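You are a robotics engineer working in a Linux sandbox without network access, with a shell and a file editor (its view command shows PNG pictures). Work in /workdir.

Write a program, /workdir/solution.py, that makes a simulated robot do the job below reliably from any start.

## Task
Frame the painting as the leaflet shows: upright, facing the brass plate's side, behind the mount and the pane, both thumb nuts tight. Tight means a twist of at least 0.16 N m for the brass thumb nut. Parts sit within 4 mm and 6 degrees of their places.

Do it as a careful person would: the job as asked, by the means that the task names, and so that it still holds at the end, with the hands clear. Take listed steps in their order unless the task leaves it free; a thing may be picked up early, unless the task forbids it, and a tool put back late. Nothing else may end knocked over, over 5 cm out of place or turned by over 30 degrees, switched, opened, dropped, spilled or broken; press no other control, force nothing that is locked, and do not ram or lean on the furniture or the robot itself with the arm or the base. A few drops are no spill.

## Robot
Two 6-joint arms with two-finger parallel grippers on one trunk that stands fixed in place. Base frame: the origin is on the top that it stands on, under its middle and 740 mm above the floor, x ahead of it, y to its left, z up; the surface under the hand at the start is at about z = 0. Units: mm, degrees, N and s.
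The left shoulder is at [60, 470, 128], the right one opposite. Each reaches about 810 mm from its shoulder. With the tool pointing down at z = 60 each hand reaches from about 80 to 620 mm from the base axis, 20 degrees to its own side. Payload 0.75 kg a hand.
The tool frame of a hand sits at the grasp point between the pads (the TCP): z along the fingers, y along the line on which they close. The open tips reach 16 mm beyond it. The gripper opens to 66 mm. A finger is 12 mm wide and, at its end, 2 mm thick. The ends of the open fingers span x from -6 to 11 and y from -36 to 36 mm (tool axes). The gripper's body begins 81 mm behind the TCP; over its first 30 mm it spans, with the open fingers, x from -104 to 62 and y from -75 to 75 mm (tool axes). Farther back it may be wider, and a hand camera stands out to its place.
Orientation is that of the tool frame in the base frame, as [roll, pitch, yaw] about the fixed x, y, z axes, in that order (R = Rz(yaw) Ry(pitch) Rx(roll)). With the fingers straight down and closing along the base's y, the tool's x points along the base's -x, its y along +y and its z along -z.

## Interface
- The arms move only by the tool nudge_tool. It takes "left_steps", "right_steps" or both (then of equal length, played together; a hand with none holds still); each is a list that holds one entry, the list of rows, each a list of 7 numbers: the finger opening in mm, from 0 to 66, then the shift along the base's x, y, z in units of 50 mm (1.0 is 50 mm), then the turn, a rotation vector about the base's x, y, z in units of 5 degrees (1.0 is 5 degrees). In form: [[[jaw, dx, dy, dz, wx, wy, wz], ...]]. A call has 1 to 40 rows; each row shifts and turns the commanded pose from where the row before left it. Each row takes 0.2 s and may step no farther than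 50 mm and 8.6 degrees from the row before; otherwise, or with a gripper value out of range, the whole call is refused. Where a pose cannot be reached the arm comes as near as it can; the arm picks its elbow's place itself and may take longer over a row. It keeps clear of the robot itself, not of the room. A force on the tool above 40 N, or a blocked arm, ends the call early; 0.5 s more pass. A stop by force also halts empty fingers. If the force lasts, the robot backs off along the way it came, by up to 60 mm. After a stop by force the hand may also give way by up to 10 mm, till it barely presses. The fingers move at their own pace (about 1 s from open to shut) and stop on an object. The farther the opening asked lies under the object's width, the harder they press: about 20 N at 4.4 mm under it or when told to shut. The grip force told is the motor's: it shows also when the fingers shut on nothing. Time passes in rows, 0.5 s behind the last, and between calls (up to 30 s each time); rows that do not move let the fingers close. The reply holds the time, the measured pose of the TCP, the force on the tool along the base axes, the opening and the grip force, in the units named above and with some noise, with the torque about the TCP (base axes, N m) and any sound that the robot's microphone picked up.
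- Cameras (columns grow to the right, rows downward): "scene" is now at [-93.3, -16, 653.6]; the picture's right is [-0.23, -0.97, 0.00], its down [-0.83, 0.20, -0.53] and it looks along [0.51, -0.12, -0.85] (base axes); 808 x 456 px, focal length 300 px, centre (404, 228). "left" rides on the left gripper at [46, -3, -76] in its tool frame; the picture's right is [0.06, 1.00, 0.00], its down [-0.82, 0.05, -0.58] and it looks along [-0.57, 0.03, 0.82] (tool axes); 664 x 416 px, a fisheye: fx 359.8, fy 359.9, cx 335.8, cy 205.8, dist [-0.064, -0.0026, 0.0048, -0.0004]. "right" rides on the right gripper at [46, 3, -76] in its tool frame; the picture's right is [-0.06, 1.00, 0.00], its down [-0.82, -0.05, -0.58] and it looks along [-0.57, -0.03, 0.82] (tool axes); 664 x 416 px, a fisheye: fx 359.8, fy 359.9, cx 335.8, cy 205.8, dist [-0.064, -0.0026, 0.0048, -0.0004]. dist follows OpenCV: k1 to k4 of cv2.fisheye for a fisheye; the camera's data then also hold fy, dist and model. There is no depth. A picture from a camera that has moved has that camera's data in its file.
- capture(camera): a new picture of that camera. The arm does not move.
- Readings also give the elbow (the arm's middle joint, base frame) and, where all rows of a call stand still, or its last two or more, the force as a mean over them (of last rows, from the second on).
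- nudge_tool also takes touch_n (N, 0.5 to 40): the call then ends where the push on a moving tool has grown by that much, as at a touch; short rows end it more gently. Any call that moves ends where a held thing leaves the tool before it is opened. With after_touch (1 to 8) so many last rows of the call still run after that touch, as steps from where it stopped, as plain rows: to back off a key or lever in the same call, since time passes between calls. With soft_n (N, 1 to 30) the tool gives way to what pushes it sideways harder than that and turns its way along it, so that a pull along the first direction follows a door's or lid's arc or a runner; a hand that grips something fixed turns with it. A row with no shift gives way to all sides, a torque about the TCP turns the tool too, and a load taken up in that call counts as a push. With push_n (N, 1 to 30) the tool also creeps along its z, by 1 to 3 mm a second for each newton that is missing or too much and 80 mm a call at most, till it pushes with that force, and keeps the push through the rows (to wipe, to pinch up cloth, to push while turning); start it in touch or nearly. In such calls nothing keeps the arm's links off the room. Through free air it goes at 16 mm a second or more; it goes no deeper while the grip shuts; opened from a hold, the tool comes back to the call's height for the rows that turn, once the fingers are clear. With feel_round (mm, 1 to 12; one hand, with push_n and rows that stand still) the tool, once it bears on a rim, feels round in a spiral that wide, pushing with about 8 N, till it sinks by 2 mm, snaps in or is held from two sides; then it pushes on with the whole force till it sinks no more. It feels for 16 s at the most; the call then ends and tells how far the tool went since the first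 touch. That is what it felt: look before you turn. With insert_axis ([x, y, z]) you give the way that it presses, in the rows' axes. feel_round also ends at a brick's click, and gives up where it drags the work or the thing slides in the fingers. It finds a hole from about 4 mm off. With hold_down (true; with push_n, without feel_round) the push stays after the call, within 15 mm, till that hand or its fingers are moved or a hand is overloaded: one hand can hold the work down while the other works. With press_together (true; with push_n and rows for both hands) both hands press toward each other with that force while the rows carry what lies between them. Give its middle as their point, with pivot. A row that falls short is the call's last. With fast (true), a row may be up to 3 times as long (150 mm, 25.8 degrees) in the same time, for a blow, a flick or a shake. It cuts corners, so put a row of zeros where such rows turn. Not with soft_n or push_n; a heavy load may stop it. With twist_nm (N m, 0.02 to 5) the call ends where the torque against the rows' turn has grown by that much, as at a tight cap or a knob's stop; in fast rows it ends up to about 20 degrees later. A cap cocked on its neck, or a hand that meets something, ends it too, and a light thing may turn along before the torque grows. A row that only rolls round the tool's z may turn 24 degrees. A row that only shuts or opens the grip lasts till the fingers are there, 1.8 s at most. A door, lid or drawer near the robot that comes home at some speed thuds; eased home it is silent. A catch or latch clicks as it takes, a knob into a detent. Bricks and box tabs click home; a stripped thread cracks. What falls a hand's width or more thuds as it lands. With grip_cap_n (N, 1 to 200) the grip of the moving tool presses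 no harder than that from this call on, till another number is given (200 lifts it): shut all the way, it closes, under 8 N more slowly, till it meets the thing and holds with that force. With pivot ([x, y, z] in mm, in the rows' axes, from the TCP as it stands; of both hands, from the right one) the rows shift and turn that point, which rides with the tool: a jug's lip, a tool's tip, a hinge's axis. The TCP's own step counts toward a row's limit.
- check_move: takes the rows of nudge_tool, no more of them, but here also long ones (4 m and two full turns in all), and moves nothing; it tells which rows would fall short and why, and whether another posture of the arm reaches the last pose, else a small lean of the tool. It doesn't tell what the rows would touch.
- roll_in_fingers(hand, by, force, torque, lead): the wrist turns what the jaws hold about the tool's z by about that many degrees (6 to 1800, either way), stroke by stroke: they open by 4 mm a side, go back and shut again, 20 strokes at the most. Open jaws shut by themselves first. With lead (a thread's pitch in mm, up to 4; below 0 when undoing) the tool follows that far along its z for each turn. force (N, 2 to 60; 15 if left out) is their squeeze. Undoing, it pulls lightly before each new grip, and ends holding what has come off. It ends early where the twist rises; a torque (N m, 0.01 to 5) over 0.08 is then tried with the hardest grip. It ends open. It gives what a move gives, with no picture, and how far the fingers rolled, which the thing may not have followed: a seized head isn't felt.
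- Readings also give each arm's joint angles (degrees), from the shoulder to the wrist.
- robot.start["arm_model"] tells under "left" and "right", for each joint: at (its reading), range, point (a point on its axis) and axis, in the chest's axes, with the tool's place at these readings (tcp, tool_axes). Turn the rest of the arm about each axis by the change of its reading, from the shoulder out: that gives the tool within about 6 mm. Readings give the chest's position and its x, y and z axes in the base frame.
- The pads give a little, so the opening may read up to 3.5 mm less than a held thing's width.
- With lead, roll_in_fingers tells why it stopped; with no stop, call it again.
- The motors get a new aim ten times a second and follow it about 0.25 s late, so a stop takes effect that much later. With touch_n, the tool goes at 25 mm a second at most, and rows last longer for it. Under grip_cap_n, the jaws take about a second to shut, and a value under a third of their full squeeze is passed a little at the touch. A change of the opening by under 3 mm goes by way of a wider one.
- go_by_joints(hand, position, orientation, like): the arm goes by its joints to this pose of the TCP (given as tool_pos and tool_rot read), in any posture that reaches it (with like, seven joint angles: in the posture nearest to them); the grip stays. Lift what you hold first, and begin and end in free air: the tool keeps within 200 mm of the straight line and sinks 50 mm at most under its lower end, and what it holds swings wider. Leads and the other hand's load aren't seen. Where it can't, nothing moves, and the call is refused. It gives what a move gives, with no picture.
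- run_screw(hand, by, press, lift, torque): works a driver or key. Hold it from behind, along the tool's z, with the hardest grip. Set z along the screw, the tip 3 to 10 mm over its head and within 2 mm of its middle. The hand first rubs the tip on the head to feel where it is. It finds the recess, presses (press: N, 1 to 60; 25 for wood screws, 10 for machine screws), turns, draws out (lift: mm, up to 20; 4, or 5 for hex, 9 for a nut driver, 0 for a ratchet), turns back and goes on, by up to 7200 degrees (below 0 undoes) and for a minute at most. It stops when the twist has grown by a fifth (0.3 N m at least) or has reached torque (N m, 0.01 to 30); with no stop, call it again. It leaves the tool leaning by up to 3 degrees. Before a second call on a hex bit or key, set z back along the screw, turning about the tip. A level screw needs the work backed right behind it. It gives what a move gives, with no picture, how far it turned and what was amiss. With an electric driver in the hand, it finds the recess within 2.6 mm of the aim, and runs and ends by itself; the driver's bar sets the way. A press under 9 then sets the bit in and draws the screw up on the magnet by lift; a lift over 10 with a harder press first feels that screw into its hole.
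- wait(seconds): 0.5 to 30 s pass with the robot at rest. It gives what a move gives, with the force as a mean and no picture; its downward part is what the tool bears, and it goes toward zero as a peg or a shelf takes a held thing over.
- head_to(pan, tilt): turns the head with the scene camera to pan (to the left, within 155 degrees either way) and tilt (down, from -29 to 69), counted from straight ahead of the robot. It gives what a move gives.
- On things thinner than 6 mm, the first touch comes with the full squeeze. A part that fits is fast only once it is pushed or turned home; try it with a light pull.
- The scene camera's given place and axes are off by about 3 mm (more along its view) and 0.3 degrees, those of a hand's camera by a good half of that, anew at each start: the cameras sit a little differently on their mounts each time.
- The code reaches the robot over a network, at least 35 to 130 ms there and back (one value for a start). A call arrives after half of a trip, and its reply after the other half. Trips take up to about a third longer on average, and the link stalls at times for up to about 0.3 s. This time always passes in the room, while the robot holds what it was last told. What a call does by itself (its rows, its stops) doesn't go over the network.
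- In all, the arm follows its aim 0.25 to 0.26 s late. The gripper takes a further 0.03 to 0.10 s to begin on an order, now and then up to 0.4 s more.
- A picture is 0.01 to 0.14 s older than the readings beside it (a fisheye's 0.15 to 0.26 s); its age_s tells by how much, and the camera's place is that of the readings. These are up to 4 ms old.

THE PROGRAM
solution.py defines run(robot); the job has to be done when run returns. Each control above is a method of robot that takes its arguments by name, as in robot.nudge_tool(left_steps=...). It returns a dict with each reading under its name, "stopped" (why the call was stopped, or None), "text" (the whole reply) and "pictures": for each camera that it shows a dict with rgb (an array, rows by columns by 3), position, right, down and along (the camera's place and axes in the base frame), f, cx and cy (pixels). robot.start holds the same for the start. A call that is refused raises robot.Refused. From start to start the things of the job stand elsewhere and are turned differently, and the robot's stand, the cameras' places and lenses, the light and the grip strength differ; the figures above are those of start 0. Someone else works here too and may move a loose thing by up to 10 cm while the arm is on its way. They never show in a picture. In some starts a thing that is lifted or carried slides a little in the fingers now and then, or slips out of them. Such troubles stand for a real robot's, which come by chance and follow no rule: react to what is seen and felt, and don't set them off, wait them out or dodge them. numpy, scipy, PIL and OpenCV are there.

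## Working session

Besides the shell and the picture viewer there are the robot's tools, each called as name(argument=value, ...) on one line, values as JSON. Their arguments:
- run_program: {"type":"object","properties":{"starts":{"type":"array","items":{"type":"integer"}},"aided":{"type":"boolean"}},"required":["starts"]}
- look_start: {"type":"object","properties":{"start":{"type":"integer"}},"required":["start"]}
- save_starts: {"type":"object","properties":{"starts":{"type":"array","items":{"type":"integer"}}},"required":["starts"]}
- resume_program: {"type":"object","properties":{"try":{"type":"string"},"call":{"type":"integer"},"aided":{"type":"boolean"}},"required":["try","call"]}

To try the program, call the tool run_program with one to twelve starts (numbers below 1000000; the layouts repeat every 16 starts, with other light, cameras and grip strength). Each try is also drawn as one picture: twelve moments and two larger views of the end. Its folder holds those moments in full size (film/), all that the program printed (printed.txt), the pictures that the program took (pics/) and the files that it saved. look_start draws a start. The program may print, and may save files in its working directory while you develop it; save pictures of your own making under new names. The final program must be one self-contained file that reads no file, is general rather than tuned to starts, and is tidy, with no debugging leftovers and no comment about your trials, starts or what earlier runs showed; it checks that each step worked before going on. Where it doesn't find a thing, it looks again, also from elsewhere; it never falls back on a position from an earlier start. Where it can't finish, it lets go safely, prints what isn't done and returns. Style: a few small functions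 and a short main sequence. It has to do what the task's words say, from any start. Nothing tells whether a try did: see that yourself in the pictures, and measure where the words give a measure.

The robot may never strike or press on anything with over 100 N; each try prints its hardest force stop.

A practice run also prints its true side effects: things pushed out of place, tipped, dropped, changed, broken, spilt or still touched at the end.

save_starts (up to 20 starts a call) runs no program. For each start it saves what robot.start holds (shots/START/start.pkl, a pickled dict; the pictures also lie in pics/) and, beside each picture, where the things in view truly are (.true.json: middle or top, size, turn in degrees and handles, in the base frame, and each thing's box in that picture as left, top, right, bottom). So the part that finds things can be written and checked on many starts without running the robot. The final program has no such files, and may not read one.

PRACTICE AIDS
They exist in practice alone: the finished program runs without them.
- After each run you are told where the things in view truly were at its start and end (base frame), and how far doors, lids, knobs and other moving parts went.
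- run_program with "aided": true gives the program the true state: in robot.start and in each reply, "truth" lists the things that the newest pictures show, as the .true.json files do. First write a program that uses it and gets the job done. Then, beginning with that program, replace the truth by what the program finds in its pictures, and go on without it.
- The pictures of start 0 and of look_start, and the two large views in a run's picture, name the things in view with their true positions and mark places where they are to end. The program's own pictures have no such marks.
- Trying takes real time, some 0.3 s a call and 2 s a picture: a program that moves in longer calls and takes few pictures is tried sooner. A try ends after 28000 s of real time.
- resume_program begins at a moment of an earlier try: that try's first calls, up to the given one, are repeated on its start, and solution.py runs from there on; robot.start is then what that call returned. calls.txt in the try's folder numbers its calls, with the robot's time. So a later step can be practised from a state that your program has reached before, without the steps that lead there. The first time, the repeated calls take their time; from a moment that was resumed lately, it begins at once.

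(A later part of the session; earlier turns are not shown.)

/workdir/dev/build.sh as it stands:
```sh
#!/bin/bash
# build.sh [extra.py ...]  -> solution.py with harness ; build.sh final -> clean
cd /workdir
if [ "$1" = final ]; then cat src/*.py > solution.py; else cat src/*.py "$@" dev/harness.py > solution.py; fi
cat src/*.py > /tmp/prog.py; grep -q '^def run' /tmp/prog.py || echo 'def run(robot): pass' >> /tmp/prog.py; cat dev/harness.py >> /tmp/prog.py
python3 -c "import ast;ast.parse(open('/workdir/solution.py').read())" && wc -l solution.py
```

```bash
cd /workdir && cat src/b_vision.py src/d_world.py
```

```text
# ---------------------------------------------------------------- pictures

class View:
    """One picture with its lens, and the camera that took it."""

    def __init__(self, picture, camera):
        self.camera = camera
        self.focal = np.array([picture["f"], picture.get("fy", picture["f"])])
        self.centre = np.array([picture["cx"], picture["cy"]])
        self.lens = picture["dist"] if picture.get("model") == "fisheye" else None
        self.image = cv2.GaussianBlur(np.asarray(picture["rgb"], np.float32), (0, 0), 0.7)
        self.size = np.array(self.image.shape[1::-1])
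        self.free = np.zeros(self.image.shape[:2], np.uint8)
        self.free[4:-4, 4:-4] = 1

    def bend(self, angle):
        square = angle * angle
        return 1 + square * np.polyval(self.lens[::-1], square)

    def project(self, points):
        """Pixels of points given in the camera's axes."""
        if self.lens is None:
            return points[..., :2] / np.maximum(points[..., 2:], 1) * self.focal + self.centre
        radius = norm(points[..., :2], axis=-1, keepdims=True) + 1e-9
        angle = np.arctan2(radius, points[..., 2:])
        return points[..., :2] * angle * self.bend(np.minimum(angle, 1.5)) / radius * self.focal + self.centre

    def on_plane(self, pixels, height):
        """Where the pixels' rays meet a level plane."""
        flat = (pixels - self.centre) / self.focal
        rays = np.c_[flat, np.ones(len(flat))]
        if self.lens is not None:
            angle = radius = norm(flat, axis=1, keepdims=True) + 1e-9
            for _ in range(8):
                angle = radius / self.bend(angle)
            rays = np.c_[flat / radius * np.sin(angle), np.cos(angle)]
        eye = self.camera.eye()
        rays = rays @ eye[:3, :3].T
        return eye[:3, 3] + rays * (height - eye[2, 3]) / np.minimum(rays[:, 2:], -1e-3)

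    def pixels(self, points):
        return self.project(apply(inverse(self.camera.eye()), points))

    def read(self, layer, pixels):
        u = np.clip(np.rint(pixels), 0, self.size - 1).astype(int)
        return layer[u[..., 1], u[..., 0]]

    def cover(self, outline):
        """Leave out what lies behind an outline given in the camera's axes."""
        dense = np.vstack([np.linspace(a, b, 6) for a, b in zip(outline, np.roll(outline, -1, 0))])
        polygon = [np.rint(self.project(dense)).astype(np.int32)]
        cv2.fillPoly(self.free, polygon, 0)
        cv2.polylines(self.free, polygon, True, 0, 7)

    @cached_property
    def slopes(self):
        """The colour gradients at three scales, coarse to fine."""
        levels = []
        for blur in (3.0, 1.7, 0.8):
            smooth = cv2.GaussianBlur(np.log(self.image + 25), (0, 0), blur) * hypot(blur, 1) / 8
            levels.append(np.dstack([cv2.Sobel(smooth, -1, 1, 0), cv2.Sobel(smooth, -1, 0, 1)]))
        return levels

    @cached_property
    def tints(self):
        """For each material, how well each pixel's colour fits it, judged against the table's colour."""
        pixels = grid(range(0, self.size[0], 6), range(0, self.size[1], 6))
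        x, y, _ = self.on_plane(pixels, 0).T
        bench = (x > 0) & (x < 550) & (abs(y) < 520) & (self.read(self.free, pixels) > 0)
        colours = self.read(self.image, pixels[bench] if bench.sum() > 50 else pixels)
        warmth = colours[:, 0] * 1.5 - colours[:, 2]
        table = np.median(colours[warmth >= np.median(warmth)], 0)
        red, light, blue = np.moveaxis(np.log((self.image + 4) / (table + 4)), -1, 0)
        red, yellow = red - light, light - blue
        grey = expit((-yellow - 0.1) / 0.025)
        glare = 0.7 * expit((light - 0.25) / 0.03)
        return {"walnut": expit((red - 0.06) / 0.025) * expit((-light - 0.3) / 0.08) * expit((0.42 - yellow) / 0.06),
                "brass": np.maximum(expit((yellow - 0.3) / 0.07) * expit((light + 2) / 0.1), glare),
                "slate": grey * expit((-light - 0.4) / 0.06) * expit((light + 1.4) / 0.1),
                "paper": grey * expit((light + 0.6) / 0.08),
                "cream": expit((-yellow - 0.04) / 0.015) * expit((light + 0.8) / 0.08),
                "glass": expit((0.6 * yellow - red - 0.04) / 0.012) * expit((-red - 0.02) / 0.012)
                * expit((light + 0.9) / 0.08),
                "table": (abs(red) < 0.06) & (abs(yellow) < 0.09) & (light > -0.9)}

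    @cached_property
    def rims(self):
        """The same view in which only green shows, as darkness: the rim of the pane is green."""
        view = copy(self)
        view.__dict__.pop("slopes", None)
        view.image = np.dstack([100 + np.log(self.image + 40) @ np.float32([195, -260, 65])] * 3).clip(0)
        return view

    def nearest_edges(self, pixels, normals, darker, spread):
        """For each point, how far along its normal the likeliest edge lies, and how strong it is."""
        reach = np.ceil(2.5 * spread + 1.5)
        steps = np.arange(-reach, reach + 0.1, 0.5)
        sideways = normals[:, None, None, ::-1] * (1, -1) * np.array([-1.3, 0, 1.3])[:, None, None]
        where = pixels[:, None, None] + normals[:, None, None] * steps[:, None] + sideways
        strips = cv2.remap(self.image, where.reshape(len(pixels), -1, 2).astype(np.float32), None,
                           cv2.INTER_CUBIC, borderMode=cv2.BORDER_REPLICATE).reshape(len(pixels), 3, -1, 3).mean(1)
        slope = strips[:, 2:] - strips[:, :-2]
        size = norm(slope, axis=-1)
        middle = size[:, 1:-1]
        strength = middle / (middle + 3 + 0.035 * strips[:, 2:-2].mean(-1))
        strength = strength * np.where(slope[:, 1:-1].sum(-1) * darker[:, None] > 0, 0.6, 1)
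        peaks = (middle > size[:, :-2]) & (middle >= size[:, 2:])
        score = peaks * strength ** 2 * np.exp(-0.5 * (steps[2:-2] / spread) ** 2)
        i, j = np.arange(len(pixels)), score.argmax(1)
        a, b, c = size[i, j], size[i, j + 1], size[i, j + 2]
        offset = steps[j + 2] + 0.25 * np.clip((a - c) / (a - 2 * b + c - 1e-9), -1, 1)
        return offset, strength[i, j] * (score[i, j] > 0.015)


class Fit:
    """A shape's pose in one view, found from a guess (in camera axes) and that guess's covariance."""

    def __init__(self, view, shape, guess, covariance, screens):
        self.view = view.rims if shape.glass else view
        self.shape, self.guess, self.screens = shape, guess, screens
        self.root = np.linalg.cholesky(covariance + 1e-6 * np.eye(6))
        self.bulk = Boxes([(np.eye(4), shape.boxes)])
        self.eye = view.camera.eye()
        self.pose, self.quality, self.rows, self.misses = guess, 0.0, None, None
        *self.expected, self.share = self.edges(guess)

    def edges(self, pose):
        """The visible edge points: pixels, normals, darker sides, motion with the pose, and their share of all."""
        view, eye = self.view, inverse(pose)[:3, 3]
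        samples = self.shape.samples(eye, norm(eye) / view.focal[0])
        at, along, face, other_face = np.moveaxis(samples[~self.bulk.hide(samples[:, 0], eye, -0.2)], 1, 0)
        pixels = view.project(apply(pose, at))

        def motion(way):
            return (view.project(apply(pose, at + 0.02 * way)) - pixels) / 0.02

        normals = motion(along)[:, ::-1] * (-1, 1)
        normals /= norm(normals, axis=1, keepdims=True) + 1e-9
        a, b = (motion(face) * normals).sum(1), (motion(other_face) * normals).sum(1)
        distinct = (a * b >= 0) | (np.minimum(abs(a), abs(b)) > 3)
        keep = distinct & (view.read(view.free, pixels) > 0)
        keep &= ~self.screens.hide(apply(self.eye @ pose, at), self.eye[:3, 3], 0.5)
        darker = np.sign(a) * (a * b > 0) * self.shape.dark
        ways = list(np.eye(3)) + [np.cross(np.radians(axis), at) for axis in np.eye(3)]
        flow = np.stack([motion(way) for way in ways], -1)
        return pixels[keep], normals[keep], darker[keep], flow[keep], keep.sum() / max(distinct.sum(), 1)

    def candidates(self, draws):
        """Poses worth refining, from a random search that narrows from coarse to fine."""
        pixels, normals, darker, flow = self.expected
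        if len(pixels) < 8:
            return []
        every = slice(None, None, 1 + len(pixels) // 110)
        pixels, normals, darker, flow = pixels[every], normals[every], darker[every], flow[every] @ self.root
        across = np.einsum("ni,nij->nj", normals, flow)
        _, reach, axes = np.linalg.svd(across / np.sqrt(len(across)), full_matrices=False)
        if reach[0] < 0.8:
            return [self.guess]
        random = np.random.default_rng(0)
        best = np.zeros((1, 6))
        for level, step in ((0 if reach[0] > 4 else 1, 1e3), (1, 3.0), (1, 1.5), (2, 0.8)):
            noise = random.normal(size=(draws, 6)) * np.minimum(step / (reach + 1e-9), 1.2 if step > 9 else 0.4) @ axes
            tries = np.vstack([best, best[random.integers(len(best), size=draws)] + noise])
            slopes = self.view.read(self.view.slopes[level], pixels + np.moveaxis(flow @ tries.T, -1, 0))
            slope = slopes[..., :3] * normals[:, :1] + slopes[..., 3:] * normals[:, 1:]
            size = norm(slope, axis=-1)
            score = (size / (size + 0.12) * np.where(slope.sum(-1) * darker > 0, 0.5, 1)).mean(1)
            ranked = tries[np.argsort(0.003 * (tries ** 2).sum(1) - score)[:200]]
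            best = spaced(ranked, ranked @ axes.T * reach, 1.5, 8)
        return [self.guess] + [self.guess @ twist(self.root @ x) for x in best[:2]]

    def refine(self, pose):
        prior = np.linalg.inv(self.root)
        for spread in (2.2, 1.6, 1.2, 1.0, 1.0):
            pixels, normals, darker, flow, _ = self.edges(pose)
            if len(pixels) < 8:
                return
            offsets, strength = self.view.nearest_edges(pixels, normals, darker, spread)
            across = np.einsum("ni,nij->nj", normals, flow)
            drift, misses = prior @ untwist(inverse(self.guess) @ pose), offsets
            for _ in range(3):
                weights = strength / np.hypot(0.5 * spread, misses) / np.sqrt(1 + len(pixels) / 60)
                step = np.linalg.lstsq(np.vstack([across * weights[:, None], prior]),
                                       np.r_[offsets * weights, -drift], rcond=None)[0]
                misses = offsets - across @ step
            pose = pose @ twist(step)
        hits = np.clip(strength / 0.5, 0, 1) ** 2 * np.exp(-0.5 * (misses / 0.7) ** 2)
        quality = hits.sum() / (max(len(hits), len(self.expected[0])) + 4) - 0.004 * norm(drift) ** 2
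        if quality > self.quality:
            self.pose, self.quality = pose, quality
            basis, self.rows = np.linalg.qr(across * weights[:, None])
            self.misses = basis.T @ (misses * weights)

    def solve(self, draws=700):
        for pose in self.candidates(draws):
            self.refine(pose)
        return self


def spaced(items, places, gap, count):
    """The first few items whose places lie at least a gap apart."""
    chosen, left = [], np.arange(len(items))
    while len(left) and len(chosen) < count:
        chosen.append(left[0])
        left = left[norm(places[left] - places[left[0]], axis=1) > gap]
    return items[chosen]


def colour_score(view, shape, pose, open_ground, offsets=np.zeros((1, 3))):
    """How well the colours speak for the shape at the pose moved by each offset, from -1 to 1."""
    total = 0
    for tint, points in shape.tints:
        pixels = view.pixels(apply(pose, points) + offsets[:, None])
        total += ((2 * view.read(view.tints[tint], pixels) - 1) * view.read(open_ground, pixels)).sum(1)
    return total / sum(len(points) for _, points in shape.tints)


def bore_score(view, shape, pose):
    """How clearly a bore that should be in plain sight shows its rim, dark within, from -1 to 1."""
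    for mouth, radius in shape.bores:
        eye = (inverse(pose @ mouth) @ view.camera.eye())[:3, 3]
        pixels = view.pixels(apply(pose @ mouth, rings([(radius * k / 10, 0) for k in range(1, 17)], 16)))
        if eye[2] > 0.4 * norm(eye) and radius * view.focal[0] > 3 * norm(eye) and view.read(view.free, pixels).all():
            light = np.log(view.read(view.image, pixels).sum(-1) + 20)
            steps = (light[3:] - light[:-3]).max(0)
            return np.clip((np.percentile(steps, 25) - 0.25) / 0.06, -1, 1)
    return 0.0


def bare_table(view, taken):
    """The part of the picture that shows the table top and none of the given boxes."""
    table = cv2.morphologyEx(view.tints["table"].astype(np.uint8), cv2.MORPH_OPEN, np.ones((7, 7), np.uint8))
    pixels = np.argwhere(table[::3, ::3])[:, ::-1] * 3
    x, y, _ = view.on_plane(pixels, 0).T
    ground = np.zeros_like(table)
    near = pixels[(x > -200) & (x < 800) & (abs(y) < 700)].astype(np.int32)
    if len(near):
        cv2.fillConvexPoly(ground, cv2.convexHull(near), 1)
    back = inverse(view.camera.eye())
    for points in taken.lattices():
        points = apply(back, points)
        ahead = points[points[:, 2] > 0.25 * norm(points, axis=1)]
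        if len(ahead):
            polygon = cv2.convexHull(np.rint(view.project(ahead)).astype(np.int32))
            cv2.fillConvexPoly(ground, polygon, 0)
            cv2.polylines(ground, [polygon], True, 0, 2)
    return ground * view.free


def colour_guesses(view, shape, rest, ground, count):
    """The poses on the table at which the colours speak most for the shape, resting as given."""
    if not shape.tints:
        return []
    tint, points = shape.tints[0]
    anchor = points[len(points) // 2]
    pixels = np.argwhere((view.tints[tint] > 0.5) & (ground > 0))[:, ::-1]
    if not len(pixels):
        return []
    extent = norm(np.ptp(apply(rest, np.vstack([p for _, p in shape.tints]))[:, :2], axis=0))
    step = np.clip(extent / 50, 2.5, 7)
    spots = np.unique(np.rint(view.on_plane(pixels, apply(rest, anchor)[2]) / step), axis=0) * step
    found = []
    for yaw in shape.headings(rest, 4 if extent > 95 else 15):
        pose = turn("z", yaw) @ rest
        offsets = (spots - apply(pose, anchor)) * (1, 1, 0)
        scores = colour_score(view, shape, pose, ground, offsets)
        found.append(np.c_[scores, offsets[:, :2], np.full(len(scores), yaw)][scores > -0.2])
    found = np.vstack(found)
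    found = found[np.argsort(-found[:, 0])[:4000]]
    heading = np.radians(found[:, 3:])
    places = np.c_[found[:, 1:3], np.cos(heading) * extent / 2, np.sin(heading) * extent / 2]
    return [shift(x, y) @ turn("z", yaw) @ rest for _, x, y, yaw in spaced(found, places, 4 * step, count)]


# ---------------------------------------------------------------- what the robot believes

class Belief:
    """A Kalman filter over all small corrections: of the arms, the cameras and the things."""

    def __init__(self):
        self.mean, self.cov = np.zeros(0), np.zeros((0, 0))

    def add(self, sigma):
        part = np.arange(len(self.mean), len(self.mean) + len(sigma))
        self.mean = np.r_[self.mean, np.zeros(len(sigma))]
        self.cov = block_diag(self.cov, np.diag(np.square(sigma)))
        return part

    def reset(self, part, sigma):
        self.mean[part] = self.cov[part] = self.cov[:, part] = 0
        self.cov[part, part] = np.square(sigma)

    def blur(self, part, covariance):
        self.cov[np.ix_(part, part)] += covariance

    def slope(self, pose, parts):
        """How the result of pose() moves, in its own axes, with each of the named corrections."""
        back, slope = inverse(pose()), np.zeros((6, len(self.mean)))
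        for k in np.unique(parts):
            self.mean[k] += 1e-3
            D = back @ pose()
            self.mean[k] -= 1e-3
            slope[:, k] = np.r_[D[:3, 3], np.degrees([D[2, 1], D[0, 2], D[1, 0]])] / 1e-3
        return slope

    def doubt(self, pose, parts):
        slope = self.slope(pose, parts)
        return slope @ self.cov @ slope.T

    def update(self, pose, parts, seen, rows, misses=0.0):
        """Take in that rows times the twist from seen to pose() equals misses, with unit noise."""
        before = self.mean.copy()
        noise = np.eye(len(rows)) + rows @ rows.T * 0.1 ** 2
        for _ in range(3):
            H = rows @ self.slope(pose, parts)
            gain = np.linalg.solve(H @ self.cov @ H.T + noise, H @ self.cov).T
            news = misses - rows @ untwist(inverse(seen) @ pose()) + H @ (self.mean - before)
            self.mean = before + gain @ news
        kept = np.eye(len(before)) - gain @ H
        self.cov = kept @ self.cov @ kept.T + gain @ noise @ gain.T


class Thing:
    """A part whose pose is known relative to its parent: the table (None), an arm or another thing."""

    def __init__(self, name, shape, belief):
        self.name, self.shape, self.belief = name, shape, belief
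        self.part = belief.add(np.ones(6))
        self.parent = self.place = self.grip = self.last_foot = None
        self.strayed = False

    def forget(self):
        self.parent = self.place = self.grip = None
        self.strayed = True

    @property
    def known(self):
        return self.place is not None and (not isinstance(self.parent, Thing) or self.parent.known)

    def pose(self):
        local = self.place @ twist(self.belief.mean[self.part])
        return self.parent.pose() @ local if self.parent else local

    def middle(self):
        return apply(self.pose(), self.shape.middle())

    def on_table(self):
        spot, rest = self.shape.resting(self.pose())
        return spot @ rest

    def parts(self):
        return np.r_[self.part, self.parent.parts()] if self.parent else self.part

    def put(self, pose, sigma, parent=None, axes=None):
        """Believe it at the pose; the sigmas count along the given axes, by default the base's."""
        self.parent, self.place = parent, inverse(parent.pose()) @ pose if parent else pose
        self.last_foot = pose[:2, 3]
        self.belief.reset(self.part, np.zeros(6))
        self.belief.blur(self.part, spread(pose, sigma, axes))


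def spread(pose, sigma, axes=None):
    """The covariance in a pose's own axes of shifts along, and turns about, other axes."""
    T = inverse(pose) @ (shift(*pose[:3, 3]) if axes is None else axes)
    R = T[:3, :3]
    carry = np.block([[R, np.radians(np.cross(T[:3, 3], R.T).T)], [np.zeros((3, 3)), R]])
    return carry @ np.diag(np.square(sigma)) @ carry.T


# ---------------------------------------------------------------- the workplace
# Doubts are given as sigmas of a shift along and a turn about x, y and z.

JUST_FOUND = (20, 20, 0.3, 0.1, 0.1, 15)
SHOVED = (10, 10, 0, 0, 0, 12)
NUDGED = (2, 2, 0, 0, 0, 1)
IN_GUIDES = (0.7, 1.2, 0.3, 0.3, 0.7, 1.2)
GOOD_FIT = 0.4


class World:
    """The robot and the things, and all ways to look at them."""

    def __init__(self, robot):
        self.link, self.belief = Link(robot), Belief()
        self.head = Head(self.link, self.belief)
        self.arms = [Arm(name, self.link, self.belief) for name in ("left", "right")]
        self.things, self.frame_seen = [], False
        self.plinth = self.add("plinth", plinth_shape())
        self.leaflet = self.add("leaflet", leaflet_shape())
        self.block = self.add("block", block_shape())
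        self.sheets = [self.add(kind, sheet_shape(kind)) for kind in ("painting", "mount", "pane")]
        self.rail = self.add("top rail", rail_shape())
        self.sides = [self.add("side", side_shape()) for _ in range(2)]
        self.nuts = [self.add("thumb nut", nut_shape()) for _ in range(2)]
        self.slots = {sheet: shift(slot * SLOT_PITCH, 0, SLOT_FLOOR) for sheet, slot in zip(self.sheets, (-1, 1, 0))}
        for sheet in self.sheets:
            sheet.parent, sheet.place = self.block, self.slots[sheet]
            self.belief.reset(sheet.part, IN_GUIDES)

    def add(self, name, shape):
        self.things.append(Thing(name, shape, self.belief))
        return self.things[-1]

    def known(self, without=()):
        return [thing for thing in self.things if thing.known and thing not in without]

    def body(self, without=None):
        """The robot's own boxes."""
        fixed = [(np.eye(4), TRUNK)] + [(arm.shoulder, ARM_FOOT) for arm in self.arms]
        return fixed + [group for arm in self.arms if arm is not without for group in arm.bulk()]

    def screens(self, view, without):
        return Boxes([(thing.pose(), thing.shape.boxes) for thing in self.known(without)] + self.body(view.camera))

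    @staticmethod
    def in_view(view, thing):
        return lambda: inverse(view.camera.eye()) @ thing.pose(), np.r_[view.camera.eye_parts(), thing.parts()]

    def fit(self, view, thing):
        """Fit the thing in the view, as near to where it is believed as the belief demands."""
        pose, parts = self.in_view(view, thing)
        doubt = self.belief.doubt(pose, parts) + np.diag([0.1] * 3 + [0.02] * 3)
        return Fit(view, thing.shape, pose(), doubt, self.screens(view, [thing])).solve()

    def accept(self, view, thing, fit):
        self.belief.update(*self.in_view(view, thing), fit.pose, fit.rows, fit.misses)

    def observe(self, view, thing):
        """Correct the belief by the thing if the view shows it, and tell how well it fits."""
        fit = self.fit(view, thing)
        if fit.quality > GOOD_FIT:
            self.accept(view, thing, fit)
        return fit.quality

    def track(self, views, thing, slack, carrier=None):
        """Tell whether the views show the thing.

        It has moved within the slack, or its carrier has, if that fits them clearly better.
        """
        edge_on = [view for view in views if thing in self.sheets and thing.parent is view.camera]
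        telling = [view for view in views if view not in edge_on]
        before, outcomes = (self.belief.mean, self.belief.cov), []
        for first, moved in [(0, False)] + [(k, True) for k in range(len(telling))]:
            self.belief.mean, self.belief.cov = map(np.copy, before)
            self.belief.blur((carrier or thing).part, slack * moved)
            fits = [self.observe(view, thing) for view in telling[first:] + telling[:first] + edge_on]
            score = np.maximum(np.subtract(fits, 0.04 * moved), GOOD_FIT).sum() - 0.01 * moved
            outcomes.append((score, max(fits[:len(telling)], default=0), self.belief.mean, self.belief.cov))
        _, best, self.belief.mean, self.belief.cov = max(outcomes, key=first_item)
        return best > GOOD_FIT

    def look(self, cameras, without=None):
        """Take a picture with each camera, and correct the belief by the frame and the parts that stand about."""
        views = [camera.view() for camera in cameras]
        mark = self.rail if without in self.nuts and self.rail.parent is self.plinth else self.plinth
        self.frame_seen = self.track(views, mark, spread(self.plinth.pose(), NUDGED), self.plinth)
        for view, thing in product(views, self.known([without, mark, self.leaflet, self.block] + self.nuts)):
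            self.observe(view, thing)
        return views

    def confirm(self, views, thing):
        """Tell whether the views show the thing's edges, and the first its colours, about where it is believed."""
        return self.track(views, thing, spread(thing.pose(), SHOVED)) and has_its_colours(views[0], thing)

    def search(self, view, thing, guesses=None, votes=None):
        """Look for the thing at the guesses, or else all over the table. One that was seen before may have fallen.

        The votes gather, from view to view, what speaks for each of the guesses.
        """
        riders = [other for other in self.things if other.parent is thing]
        shape = thing.shape
        if thing is self.block:
            shape = joined([(np.eye(4), shape)] + [(rider.place, rider.shape) for rider in riders])
        taken = [(other.pose(), other.shape.hull) for other in self.known([thing] + riders)]
        ground = view.free if thing is self.leaflet else bare_table(view, Boxes(taken + self.body(view.camera)))
        screens, eye = self.screens(view, [thing] + riders), view.camera.eye()
        rests = shape.rests[:1] if thing.last_foot is None else shape.rests
        guesses = guesses or [guess for rest in rests for guess in colour_guesses(view, shape, rest, ground, 14)]
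        votes, found = Counter() if votes is None else votes, []
        for number, guess in enumerate(guesses):
            doubt = spread(guess, (5, 5, 0.5, 0.1, 0.1, 6))
            doubt += self.belief.doubt(lambda: inverse(view.camera.eye()) @ guess, view.camera.eye_parts())
            fit = Fit(view, shape, inverse(eye) @ guess, doubt, screens).solve(400)
            pose = eye @ fit.pose
            score = fit.quality + (colour_score(view, shape, pose, ground)[0] + bore_score(view, shape, pose)) / 2
            votes[number] += score
            if fit.quality > 0.25 and score > 0.6 + oddness(thing, pose):
                found.append((votes[number] - oddness(thing, pose), fit))
        _, best = max(found, key=first_item, default=(0, None))
        if best:
            thing.put(np.matmul(*shape.resting(eye @ best.pose)), JUST_FOUND)
            self.accept(view, thing, best)
        return best

    def identify(self, view, thing, votes=None, first_yaw=None):
        """From close by, make out which way a thing faces and which way up it lies."""
        spot, rest = thing.shape.resting(thing.pose())
        if first_yaw is not None:  # votes need the same guesses in all views
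            spot = shift(*spot[:3, 3]) @ turn("z", first_yaw)
        rests = thing.shape.rests if thing.shape.flips else [rest]
        guesses = [spot @ turn("z", yaw) @ rest for rest in rests for yaw in thing.shape.headings(rest, 15)]
        return self.search(view, thing, guesses, votes)

    def survey(self, camera):
        """Forget the loose things that the camera should see and does not, then search for all that are missing."""
        view = camera.view()
        bases = [sheet.parent for sheet in self.sheets]
        loose = [thing for thing in self.things
                 if thing in bases or thing.shape.tints and thing.parent is None and thing not in self.sheets]
        for thing in loose:
            if thing.known and self.fit(view, thing).share > 0.6 and not self.confirm([view], thing):
                thing.forget()
        for thing in loose:
            if not thing.known:
                self.search(view, thing)


def has_its_colours(view, thing):
    return not thing.shape.tints or colour_score(view, thing.shape, thing.pose(), view.free)[0] > -0.3


def oddness(thing, pose):
    """How much speaks against a pose: things mostly stand, and one that topples keeps its foot where it was."""
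    if is_upright(pose):
        return 0.0
    middle = apply(pose, thing.shape.middle())
    return 0.1 + 0.002 * (norm(pose[:2, 3] - thing.last_foot) - norm(middle[:2] - thing.last_foot))
```

```bash
cd /workdir && dev/build.sh final && awk 'length>120' solution.py | wc -l && grep -n "truth\|open(\|pickle\|import time" solution.py; python3 -m pyflakes solution.py 2>&1 | head; rm -rf dev/src_031 && cp -r src dev/src_031 && md5sum solution.py
```

```text
1894 solution.py
0
python3.13: No module named pyflakes
5cbfd18fba0a562bf95b9c582c5d3615  solution.py
```

run_program(starts=[300,301,302,303,304,305,306,307,308,309,310,311])

```text
start 300: the program ran to its end; ended at 1249 s after 661 calls; force stops 0; side effects: none; picture: runs/031_start300/film.png
truly, at the start (base frame, mm): grooved frame side middle [109.0, -153.0, 52.0], turned -22.0 degrees; grooved frame side middle [247.0, -226.0, 52.0], turned -16.0 degrees; wheat field painting middle [166.0, 230.0, 65.0], turned -53.0 degrees; cream window mount middle [254.0, 296.0, 65.0], turned -53.0 degrees; clear pane middle [210.0, 263.0, 65.0], turned -53.0 degrees; frame top rail middle [356.0, -351.0, 11.0], turned 57.0 degrees; brass thumb nut middle [157.0, -235.0, 11.0], turned -72.0 degrees; brass thumb nut middle [235.0, -374.0, 11.0], turned -9.0 degrees; slate plinth middle [280.0, 0.0, 83.0], turned -90.0 degrees; slotted block middle [210.0, 263.0, 15.0], turned -53.0 degrees; leaflet middle [559.0, -348.0, 133.0], turned -91.0 degrees
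truly, at the end (base frame, mm): grooved frame side middle [283.0, 78.0, 88.0], turned 91.0 degrees; grooved frame side middle [281.0, -87.0, 88.0], turned -92.0 degrees; wheat field painting middle [292.0, -5.0, 87.0], turned -91.0 degrees; cream window mount middle [283.0, -3.0, 87.0], turned -91.0 degrees; clear pane middle [273.0, -4.0, 87.0], turned -91.0 degrees; frame top rail middle [282.0, -6.0, 145.0], turned 89.0 degrees; brass thumb nut middle [280.0, -91.0, 166.0], turned -138.0 degrees; brass thumb nut middle [283.0, 81.0, 166.0], turned -152.0 degrees; slotted block middle [210.0, 263.0, 15.0], turned -53.0 degrees; leaflet middle [559.0, -348.0, 133.0], turned -91.0 degrees
The painting is framed.

start 301: the program ran to its end; ended at 1212 s after 617 calls; force stops 0; side effects: none; picture: runs/031_start301/film.png
truly, at the start (base frame, mm): grooved frame side middle [143.0, -132.0, 52.0], turned -167.0 degrees; grooved frame side middle [159.0, -237.0, 52.0], turned 113.0 degrees; wheat field painting middle [312.0, 360.0, 65.0], turned -119.0 degrees; cream window mount middle [408.0, 306.0, 65.0], turned -119.0 degrees; clear pane middle [360.0, 333.0, 65.0], turned -119.0 degrees; frame top rail middle [301.0, -187.0, 11.0], turned -78.0 degrees; brass thumb nut middle [285.0, -359.0, 11.0], turned -91.0 degrees; brass thumb nut middle [250.0, -503.0, 11.0], turned 119.0 degrees; slotted block middle [360.0, 333.0, 15.0], turned -119.0 degrees; slate plinth middle [230.0, 50.0, 83.0], turned -90.0 degrees; leaflet middle [510.0, -326.0, 133.0], turned -91.0 degrees
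truly, at the end (base frame, mm): grooved frame side middle [230.0, -35.0, 88.0], turned -92.0 degrees; grooved frame side middle [231.0, 131.0, 88.0], turned 91.0 degrees; wheat field painting middle [240.0, 47.0, 87.0], turned -90.0 degrees; cream window mount middle [230.0, 47.0, 87.0], turned -90.0 degrees; clear pane middle [221.0, 47.0, 87.0], turned -90.0 degrees; frame top rail middle [230.0, 48.0, 145.0], turned 90.0 degrees; brass thumb nut middle [230.0, -38.0, 166.0], turned -55.0 degrees; brass thumb nut middle [231.0, 134.0, 166.0], turned 40.0 degrees; slotted block middle [360.0, 333.0, 15.0], turned -119.0 degrees; leaflet middle [510.0, -326.0, 133.0], turned -91.0 degrees
right side: the right arm was stopped in row 5 (right hand): the held thing left the tool; the commanded pose is now the measured one
The painting is framed.

start 302: the program ran to its end; ended at 1258 s after 631 calls; force stops 0; side effects: none; picture: runs/031_start302/film.png
truly, at the start (base frame, mm): grooved frame side middle [173.0, -84.0, 52.0], turned -5.0 degrees; grooved frame side middle [179.0, -235.0, 52.0], turned 56.0 degrees; wheat field painting middle [164.0, 305.0, 65.0], turned -98.0 degrees; cream window mount middle [273.0, 289.0, 65.0], turned -98.0 degrees; clear pane middle [219.0, 297.0, 65.0], turned -98.0 degrees; frame top rail middle [299.0, -253.0, 11.0], turned 71.0 degrees; brass thumb nut middle [147.0, -367.0, 11.0], turned -129.0 degrees; brass thumb nut middle [356.0, -405.0, 11.0], turned -93.0 degrees; slotted block middle [219.0, 297.0, 15.0], turned -98.0 degrees; slate plinth middle [280.0, 0.0, 83.0], turned -90.0 degrees; leaflet middle [498.0, -391.0, 133.0], turned -91.0 degrees
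truly, at the end (base frame, mm): grooved frame side middle [279.0, 83.0, 88.0], turned 91.0 degrees; grooved frame side middle [277.0, -83.0, 88.0], turned -92.0 degrees; wheat field painting middle [288.0, 1.0, 87.0], turned -91.0 degrees; cream window mount middle [279.0, 0.0, 87.0], turned -91.0 degrees; clear pane middle [269.0, -1.0, 87.0], turned -91.0 degrees; frame top rail middle [278.0, -1.0, 145.0], turned -91.0 degrees; brass thumb nut middle [280.0, 86.0, 166.0], turned 41.0 degrees; brass thumb nut middle [277.0, -86.0, 166.0], turned -52.0 degrees; leaflet middle [498.0, -391.0, 133.0], turned -91.0 degrees; slotted block middle [220.0, 297.0, 15.0], turned -98.0 degrees
left side: the side is not where it was
top rail: the top rail is not where it was
The painting is framed.

start 303: the program ran to its end; ended at 1169 s after 598 calls; force stops 0; side effects: none; picture: runs/031_start303/film.png
truly, at the start (base frame, mm): grooved frame side middle [233.0, -210.0, 52.0], turned 99.0 degrees; grooved frame side middle [155.0, -297.0, 52.0], turned 8.0 degrees; wheat field painting middle [98.0, 265.0, 65.0], turned -83.0 degrees; cream window mount middle [207.0, 278.0, 65.0], turned -83.0 degrees; clear pane middle [153.0, 271.0, 65.0], turned -83.0 degrees; frame top rail middle [339.0, -258.0, 11.0], turned -103.0 degrees; brass thumb nut middle [192.0, -373.0, 11.0], turned -59.0 degrees; brass thumb nut middle [293.0, -501.0, 11.0], turned -4.0 degrees; slate plinth middle [280.0, 0.0, 83.0], turned -90.0 degrees; slotted block middle [153.0, 271.0, 15.0], turned -83.0 degrees; leaflet middle [547.0, -361.0, 133.0], turned -93.0 degrees
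truly, at the end (base frame, mm): grooved frame side middle [280.0, 82.0, 88.0], turned 91.0 degrees; grooved frame side middle [279.0, -84.0, 88.0], turned -92.0 degrees; wheat field painting middle [289.0, 0.0, 87.0], turned -91.0 degrees; cream window mount middle [280.0, 0.0, 87.0], turned -91.0 degrees; clear pane middle [270.0, -1.0, 87.0], turned -91.0 degrees; frame top rail middle [279.0, -1.0, 145.0], turned -91.0 degrees; brass thumb nut middle [280.0, 85.0, 166.0], turned 173.0 degrees; brass thumb nut middle [278.0, -87.0, 166.0], turned 76.0 degrees; slotted block middle [153.0, 271.0, 15.0], turned -83.0 degrees; leaflet middle [547.0, -361.0, 133.0], turned -93.0 degrees
left thumb nut: the thumb nut is not where it was
The painting is framed.

start 304: the program ran to its end; ended at 1201 s after 607 calls; force stops 0; side effects: none; picture: runs/031_start304/film.png
truly, at the start (base frame, mm): grooved frame side middle [234.0, -77.0, 52.0], turned 4.0 degrees; grooved frame side middle [134.0, -86.0, 52.0], turned 125.0 degrees; wheat field painting middle [362.0, 295.0, 65.0], turned -112.0 degrees; cream window mount middle [464.0, 254.0, 65.0], turned -112.0 degrees; clear pane middle [413.0, 274.0, 65.0], turned -112.0 degrees; frame top rail middle [257.0, -374.0, 11.0], turned -5.0 degrees; brass thumb nut middle [165.0, -209.0, 11.0], turned -72.0 degrees; brass thumb nut middle [366.0, -454.0, 11.0], turned 168.0 degrees; slate plinth middle [330.0, 50.0, 83.0], turned -90.0 degrees; slotted block middle [413.0, 274.0, 15.0], turned -112.0 degrees; leaflet middle [597.0, -237.0, 133.0], turned -98.0 degrees
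truly, at the end (base frame, mm): grooved frame side middle [338.0, -37.0, 88.0], turned -88.0 degrees; grooved frame side middle [329.0, 128.0, 88.0], turned 93.0 degrees; wheat field painting middle [343.0, 47.0, 87.0], turned -87.0 degrees; cream window mount middle [333.0, 47.0, 87.0], turned -87.0 degrees; clear pane middle [324.0, 46.0, 87.0], turned -87.0 degrees; frame top rail middle [334.0, 46.0, 145.0], turned -87.0 degrees; brass thumb nut middle [329.0, 131.0, 166.0], turned -87.0 degrees; brass thumb nut middle [338.0, -40.0, 166.0], turned 34.0 degrees; slotted block middle [413.0, 275.0, 15.0], turned -112.0 degrees
The painting is framed.

start 305: the program ran to its end; ended at 1274 s after 664 calls; force stops 0; side effects: none; picture: runs/031_start305/film.png
truly, at the start (base frame, mm): grooved frame side middle [160.0, -70.0, 52.0], turned 175.0 degrees; grooved frame side middle [278.0, -171.0, 52.0], turned 43.0 degrees; wheat field painting middle [266.0, 307.0, 65.0], turned -67.0 degrees; cream window mount middle [367.0, 350.0, 65.0], turned -67.0 degrees; clear pane middle [317.0, 329.0, 65.0], turned -67.0 degrees; frame top rail middle [179.0, 80.0, 11.0], turned -105.0 degrees; brass thumb nut middle [275.0, -288.0, 11.0], turned -116.0 degrees; brass thumb nut middle [360.0, -423.0, 11.0], turned -131.0 degrees; slate plinth middle [330.0, 100.0, 83.0], turned -90.0 degrees; slotted block middle [317.0, 329.0, 15.0], turned -67.0 degrees; leaflet middle [546.0, -280.0, 133.0], turned -106.0 degrees
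truly, at the end (base frame, mm): grooved frame side middle [325.0, 182.0, 88.0], turned 91.0 degrees; grooved frame side middle [325.0, 17.0, 88.0], turned -89.0 degrees; wheat field painting middle [334.0, 99.0, 87.0], turned -90.0 degrees; cream window mount middle [324.0, 99.0, 87.0], turned -90.0 degrees; clear pane middle [315.0, 99.0, 87.0], turned -90.0 degrees; frame top rail middle [325.0, 100.0, 145.0], turned -90.0 degrees; brass thumb nut middle [325.0, 185.0, 166.0], turned -21.0 degrees; brass thumb nut middle [325.0, 13.0, 166.0], turned -156.0 degrees; slotted block middle [317.0, 329.0, 15.0], turned -67.0 degrees; leaflet middle [546.0, -280.0, 133.0], turned -106.0 degrees
The painting is framed.

start 306: the program ran to its end; ended at 1219 s after 627 calls; force stops 0; side effects: none; picture: runs/031_start306/film.png
truly, at the start (base frame, mm): grooved frame side middle [284.0, -225.0, 52.0], turned 1.0 degrees; grooved frame side middle [300.0, -342.0, 52.0], turned 12.0 degrees; wheat field painting middle [230.0, 229.0, 65.0], turned -53.0 degrees; cream window mount middle [318.0, 295.0, 65.0], turned -53.0 degrees; clear pane middle [274.0, 262.0, 65.0], turned -53.0 degrees; frame top rail middle [390.0, -292.0, 11.0], turned -76.0 degrees; brass thumb nut middle [182.0, -265.0, 11.0], turned -16.0 degrees; brass thumb nut middle [234.0, -396.0, 11.0], turned -86.0 degrees; slotted block middle [274.0, 262.0, 15.0], turned -53.0 degrees; slate plinth middle [330.0, -50.0, 83.0], turned -90.0 degrees; leaflet middle [603.0, -388.0, 133.0], turned -95.0 degrees
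truly, at the end (base frame, mm): grooved frame side middle [327.0, 38.0, 88.0], turned 87.0 degrees; grooved frame side middle [320.0, -128.0, 88.0], turned -93.0 degrees; wheat field painting middle [333.0, -46.0, 87.0], turned -93.0 degrees; cream window mount middle [324.0, -46.0, 87.0], turned -93.0 degrees; clear pane middle [314.0, -44.0, 87.0], turned -93.0 degrees; frame top rail middle [324.0, -46.0, 145.0], turned -93.0 degrees; brass thumb nut middle [320.0, -132.0, 166.0], turned 20.0 degrees; brass thumb nut middle [328.0, 40.0, 166.0], turned 115.0 degrees; slotted block middle [274.0, 262.0, 15.0], turned -53.0 degrees; leaflet middle [603.0, -388.0, 133.0], turned -95.0 degrees
The painting is framed.

start 307: the program ran to its end; ended at 1670 s after 1398 calls; force stops 0; side effects: bf mount is still touched; picture: runs/031_start307/film.png
truly, at the start (base frame, mm): grooved frame side middle [203.0, -187.0, 52.0], turned 155.0 degrees; grooved frame side middle [126.0, -151.0, 52.0], turned 17.0 degrees; wheat field painting middle [167.0, 294.0, 65.0], turned -121.0 degrees; cream window mount middle [261.0, 237.0, 65.0], turned -121.0 degrees; clear pane middle [214.0, 265.0, 65.0], turned -121.0 degrees; frame top rail middle [346.0, -315.0, 11.0], turned 105.0 degrees; brass thumb nut middle [201.0, -321.0, 11.0], turned -80.0 degrees; brass thumb nut middle [191.0, -397.0, 11.0], turned 104.0 degrees; slate plinth middle [280.0, 0.0, 83.0], turned -90.0 degrees; slotted block middle [214.0, 265.0, 15.0], turned -121.0 degrees; leaflet middle [525.0, -235.0, 133.0], turned -89.0 degrees
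truly, at the end (base frame, mm): grooved frame side middle [280.0, -82.0, 88.0], turned -88.0 degrees; grooved frame side middle [280.0, 83.0, 88.0], turned 90.0 degrees; wheat field painting middle [289.0, 1.0, 87.0], turned -90.0 degrees; cream window mount middle [260.0, 234.0, 80.0], turned -121.0 degrees; clear pane middle [210.0, 255.0, 65.0], turned -125.0 degrees; frame top rail middle [346.0, -315.0, 11.0], turned 105.0 degrees; brass thumb nut middle [201.0, -321.0, 11.0], turned -80.0 degrees; brass thumb nut middle [191.0, -397.0, 11.0], turned 104.0 degrees; slotted block middle [210.0, 255.0, 15.0], turned -125.0 degrees; slate plinth middle [280.0, 0.0, 83.0], turned -90.0 degrees; leaflet middle [525.0, -235.0, 133.0], turned -89.0 degrees
mount: the mount sticks in its guides
mount: the mount does not enter
mount: the mount does not enter
mount: the mount does not enter
mount: the mount does not enter
mount: the mount does not enter
mount: the mount does not enter
mount: the mount does not enter
mount: the mount sticks in its guides
mount: the mount sticks in its guides
mount: the mount does not enter
mount: the mount sticks in its guides
standing clear: the mount sticks in its guides
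standing clear: the mount sticks in its guides
standing clear: the mount sticks in its guides
Not done: mount, pane, top rail, right thumb nut, left thumb nut.

start 308: the program ran to its end; ended at 1351 s after 683 calls; force stops 0; side effects: none; picture: runs/031_start308/film.png
truly, at the start (base frame, mm): grooved frame side middle [334.0, -135.0, 52.0], turned 27.0 degrees; grooved frame side middle [294.0, -72.0, 52.0], turned 1.0 degrees; wheat field painting middle [412.0, 351.0, 65.0], turned -97.0 degrees; cream window mount middle [521.0, 337.0, 65.0], turned -97.0 degrees; clear pane middle [466.0, 344.0, 65.0], turned -97.0 degrees; frame top rail middle [388.0, -320.0, 11.0], turned -57.0 degrees; brass thumb nut middle [387.0, -130.0, 11.0], turned -38.0 degrees; brass thumb nut middle [212.0, -339.0, 11.0], turned 173.0 degrees; slate plinth middle [330.0, 100.0, 83.0], turned -90.0 degrees; slotted block middle [466.0, 344.0, 15.0], turned -97.0 degrees; leaflet middle [589.0, -239.0, 133.0], turned -89.0 degrees
truly, at the end (base frame, mm): grooved frame side middle [330.0, 179.0, 88.0], turned 91.0 degrees; grooved frame side middle [332.0, 13.0, 88.0], turned -88.0 degrees; wheat field painting middle [341.0, 97.0, 87.0], turned -89.0 degrees; cream window mount middle [331.0, 97.0, 87.0], turned -89.0 degrees; clear pane middle [321.0, 95.0, 87.0], turned -89.0 degrees; frame top rail middle [331.0, 96.0, 145.0], turned 91.0 degrees; brass thumb nut middle [332.0, 10.0, 166.0], turned 45.0 degrees; brass thumb nut middle [330.0, 182.0, 166.0], turned -153.0 degrees; slotted block middle [466.0, 344.0, 15.0], turned -97.0 degrees
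The painting is framed.

start 309: the program ran to its end; ended at 1267 s after 628 calls; force stops 0; side effects: none; picture: runs/031_start309/film.png
truly, at the start (base frame, mm): grooved frame side middle [196.0, -71.0, 52.0], turned -19.0 degrees; grooved frame side middle [118.0, -69.0, 52.0], turned 17.0 degrees; wheat field painting middle [209.0, 314.0, 65.0], turned -83.0 degrees; cream window mount middle [318.0, 326.0, 65.0], turned -83.0 degrees; clear pane middle [264.0, 320.0, 65.0], turned -83.0 degrees; frame top rail middle [394.0, -237.0, 11.0], turned 90.0 degrees; brass thumb nut middle [335.0, -177.0, 11.0], turned 82.0 degrees; brass thumb nut middle [331.0, -315.0, 11.0], turned 78.0 degrees; slate plinth middle [330.0, 100.0, 83.0], turned -90.0 degrees; slotted block middle [264.0, 320.0, 15.0], turned -83.0 degrees; leaflet middle [584.0, -268.0, 133.0], turned -78.0 degrees
truly, at the end (base frame, mm): grooved frame side middle [331.0, 15.0, 88.0], turned -90.0 degrees; grooved frame side middle [327.0, 180.0, 88.0], turned 93.0 degrees; wheat field painting middle [338.0, 98.0, 87.0], turned -89.0 degrees; cream window mount middle [329.0, 98.0, 87.0], turned -89.0 degrees; clear pane middle [319.0, 98.0, 87.0], turned -89.0 degrees; frame top rail middle [329.0, 97.0, 145.0], turned 91.0 degrees; brass thumb nut middle [331.0, 11.0, 166.0], turned -48.0 degrees; brass thumb nut middle [327.0, 183.0, 166.0], turned 54.0 degrees; slotted block middle [264.0, 320.0, 15.0], turned -83.0 degrees; leaflet middle [584.0, -268.0, 133.0], turned -78.0 degrees
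The painting is framed.

start 310: the program ran to its end; ended at 1314 s after 682 calls; force stops 0; side effects: none; picture: runs/031_start310/film.png
truly, at the start (base frame, mm): grooved frame side middle [167.0, 50.0, 52.0], turned -55.0 degrees; grooved frame side middle [142.0, -76.0, 52.0], turned 122.0 degrees; wheat field painting middle [340.0, 364.0, 65.0], turned -93.0 degrees; cream window mount middle [450.0, 357.0, 65.0], turned -93.0 degrees; clear pane middle [395.0, 360.0, 65.0], turned -93.0 degrees; frame top rail middle [369.0, -136.0, 11.0], turned 80.0 degrees; brass thumb nut middle [325.0, -276.0, 11.0], turned 31.0 degrees; brass thumb nut middle [215.0, -340.0, 11.0], turned -113.0 degrees; leaflet middle [566.0, -252.0, 133.0], turned -89.0 degrees; slotted block middle [395.0, 360.0, 15.0], turned -93.0 degrees; slate plinth middle [280.0, 100.0, 83.0], turned -90.0 degrees
truly, at the end (base frame, mm): grooved frame side middle [277.0, 8.0, 88.0], turned -91.0 degrees; grooved frame side middle [282.0, 173.0, 88.0], turned 90.0 degrees; wheat field painting middle [290.0, 92.0, 87.0], turned -92.0 degrees; cream window mount middle [280.0, 91.0, 87.0], turned -92.0 degrees; clear pane middle [271.0, 92.0, 87.0], turned -92.0 degrees; frame top rail middle [280.0, 91.0, 145.0], turned 88.0 degrees; brass thumb nut middle [277.0, 4.0, 166.0], turned -168.0 degrees; brass thumb nut middle [282.0, 176.0, 166.0], turned -70.0 degrees; slotted block middle [395.0, 360.0, 15.0], turned -93.0 degrees; leaflet middle [566.0, -252.0, 133.0], turned -89.0 degrees
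The painting is framed.

start 311: the program ran to its end; ended at 1251 s after 604 calls; force stops 0; side effects: none; picture: runs/031_start311/film.png
truly, at the start (base frame, mm): grooved frame side middle [163.0, 14.0, 52.0], turned 157.0 degrees; grooved frame side middle [223.0, -68.0, 52.0], turned 23.0 degrees; wheat field painting middle [321.0, 421.0, 65.0], turned -101.0 degrees; cream window mount middle [428.0, 400.0, 65.0], turned -101.0 degrees; clear pane middle [375.0, 410.0, 65.0], turned -101.0 degrees; frame top rail middle [345.0, -182.0, 11.0], turned 91.0 degrees; brass thumb nut middle [242.0, -122.0, 11.0], turned 2.0 degrees; brass thumb nut middle [350.0, -417.0, 11.0], turned 135.0 degrees; slotted block middle [375.0, 410.0, 15.0], turned -101.0 degrees; leaflet middle [522.0, -128.0, 133.0], turned -87.0 degrees; slate plinth middle [330.0, 100.0, 83.0], turned -90.0 degrees
truly, at the end (base frame, mm): grooved frame side middle [324.0, 13.0, 88.0], turned -92.0 degrees; grooved frame side middle [327.0, 179.0, 88.0], turned 91.0 degrees; wheat field painting middle [335.0, 96.0, 87.0], turned -91.0 degrees; cream window mount middle [326.0, 97.0, 87.0], turned -91.0 degrees; clear pane middle [316.0, 97.0, 87.0], turned -91.0 degrees; frame top rail middle [326.0, 95.0, 145.0], turned 89.0 degrees; brass thumb nut middle [324.0, 10.0, 166.0], turned -139.0 degrees; brass thumb nut middle [327.0, 182.0, 166.0], turned -132.0 degrees; slotted block middle [374.0, 410.0, 15.0], turned -101.0 degrees
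The painting is framed.
```

View /workdir/runs/031_start307/film.png

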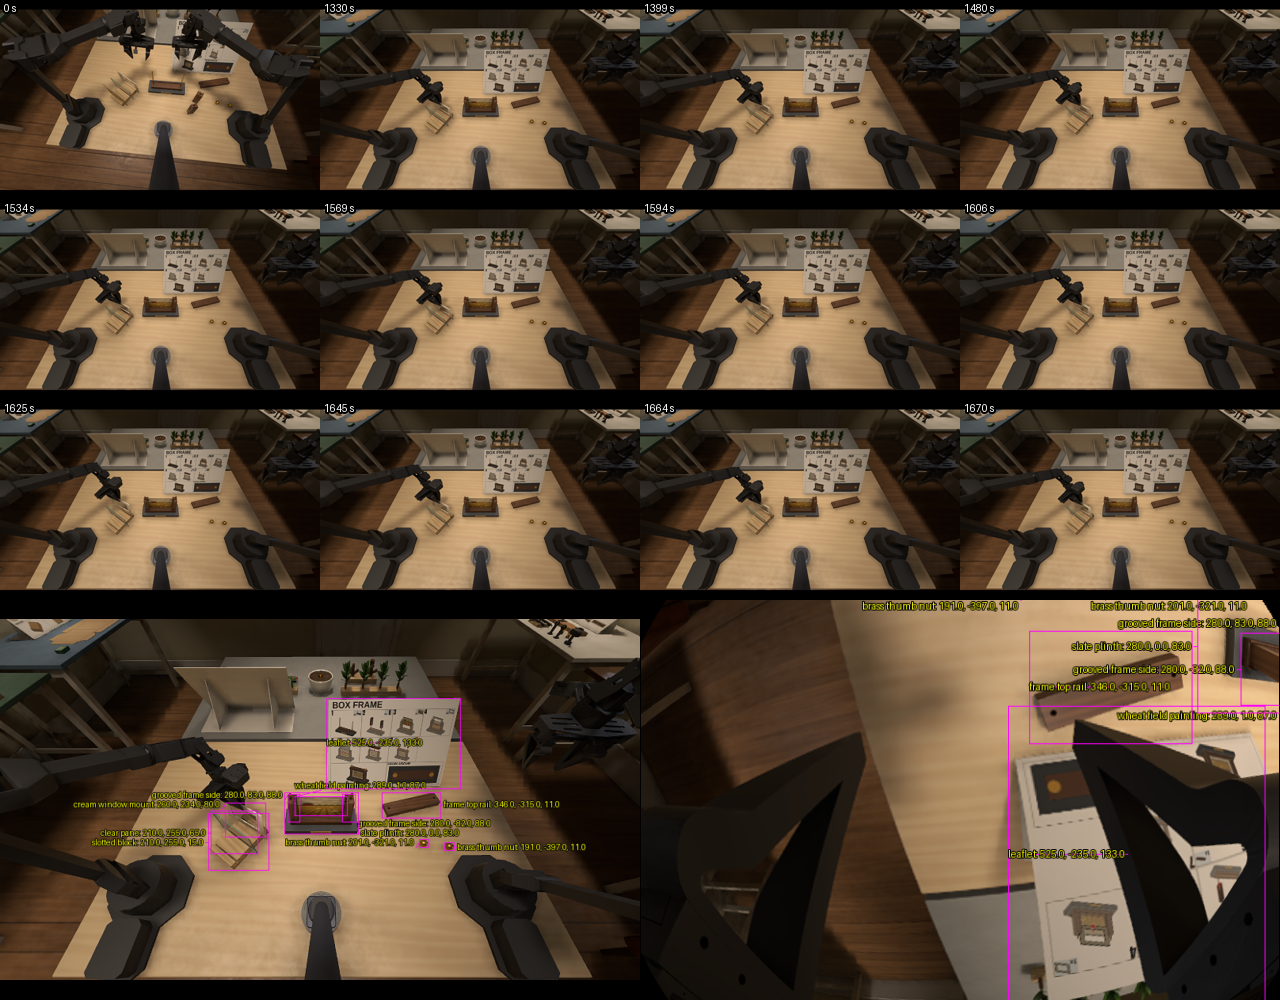

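```bash
cd /workdir; ls runs/031_start307 runs/031_start307/pics | head -30; grep -n "" runs/031_start307/calls.txt | sed -n 130,200p | cut -c1-200
```

```text
runs/031_start307:
calls.txt
film
film.png
pics
printed.txt
solution.py

runs/031_start307/pics:
000_left.json
000_left.png
000_right.json
000_right.png
000_scene.json
000_scene.png
010_scene.json
010_scene.png
013_left.json
013_left.png
014_left.json
014_left.png
016_left.json
016_left.png
020_left.json
020_left.png
022_left.json
022_left.png
027_right.json
027_right.png
028_right.json
130:130 266.2 s capture
131:131 269.5 s nudge_tool
132:132 270.7 s nudge_tool
133:133 271.9 s nudge_tool
134:134 273.1 s nudge_tool
135:135 274.7 s nudge_tool
136:136 276.9 s nudge_tool
137:137 277.0 s capture
138:138 277.1 s capture
139:139 283.6 s nudge_tool
140:140 290.5 s nudge_tool
141:141 290.6 s capture
142:142 290.7 s capture
143:143 293.3 s nudge_tool
144:144 294.5 s nudge_tool
145:145 295.7 s nudge_tool
146:146 297.3 s nudge_tool
147:147 298.6 s nudge_tool
148:148 299.8 s nudge_tool
149:149 301.0 s nudge_tool
150:150 301.1 s capture
151:151 301.2 s capture
152:152 304.4 s nudge_tool
153:153 305.6 s nudge_tool
154:154 306.8 s nudge_tool
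155:155 306.9 s capture
156:156 307.0 s capture
157:157 310.8 s nudge_tool
158:158 310.9 s capture
159:159 311.0 s capture
160:160 313.3 s nudge_tool
161:161 314.5 s nudge_tool
162:162 315.7 s nudge_tool
163:163 316.9 s nudge_tool
164:164 318.1 s nudge_tool
165:165 319.3 s nudge_tool
166:166 319.4 s capture
167:167 319.6 s capture
168:168 322.9 s nudge_tool
169:169 323.0 s capture
170:170 323.1 s capture
171:171 326.2 s nudge_tool
172:172 326.3 s capture
173:173 329.0 s nudge_tool
174:174 329.1 s capture
175:175 332.2 s nudge_tool
176:176 332.3 s capture
177:177 334.2 s nudge_tool
178:178 336.6 s nudge_tool
179:179 336.7 s capture
180:180 336.8 s capture
181:181 344.8 s nudge_tool
182:182 351.1 s nudge_tool
183:183 352.2 s head_to
184:184 352.3 s capture
185:185 359.5 s nudge_tool
186:186 359.6 s capture
187:187 359.8 s capture
188:188 362.3 s nudge_tool
189:189 362.4 s capture
190:190 362.5 s capture
191:191 365.7 s nudge_tool
192:192 367.3 s nudge_tool
193:193 369.5 s nudge_tool
194:194 369.6 s capture
195:195 369.7 s capture
196:196 375.5 s nudge_tool
197:197 382.1 s nudge_tool
198:198 382.2 s capture
199:199 382.4 s capture
200:200 385.0 s nudge_tool
```

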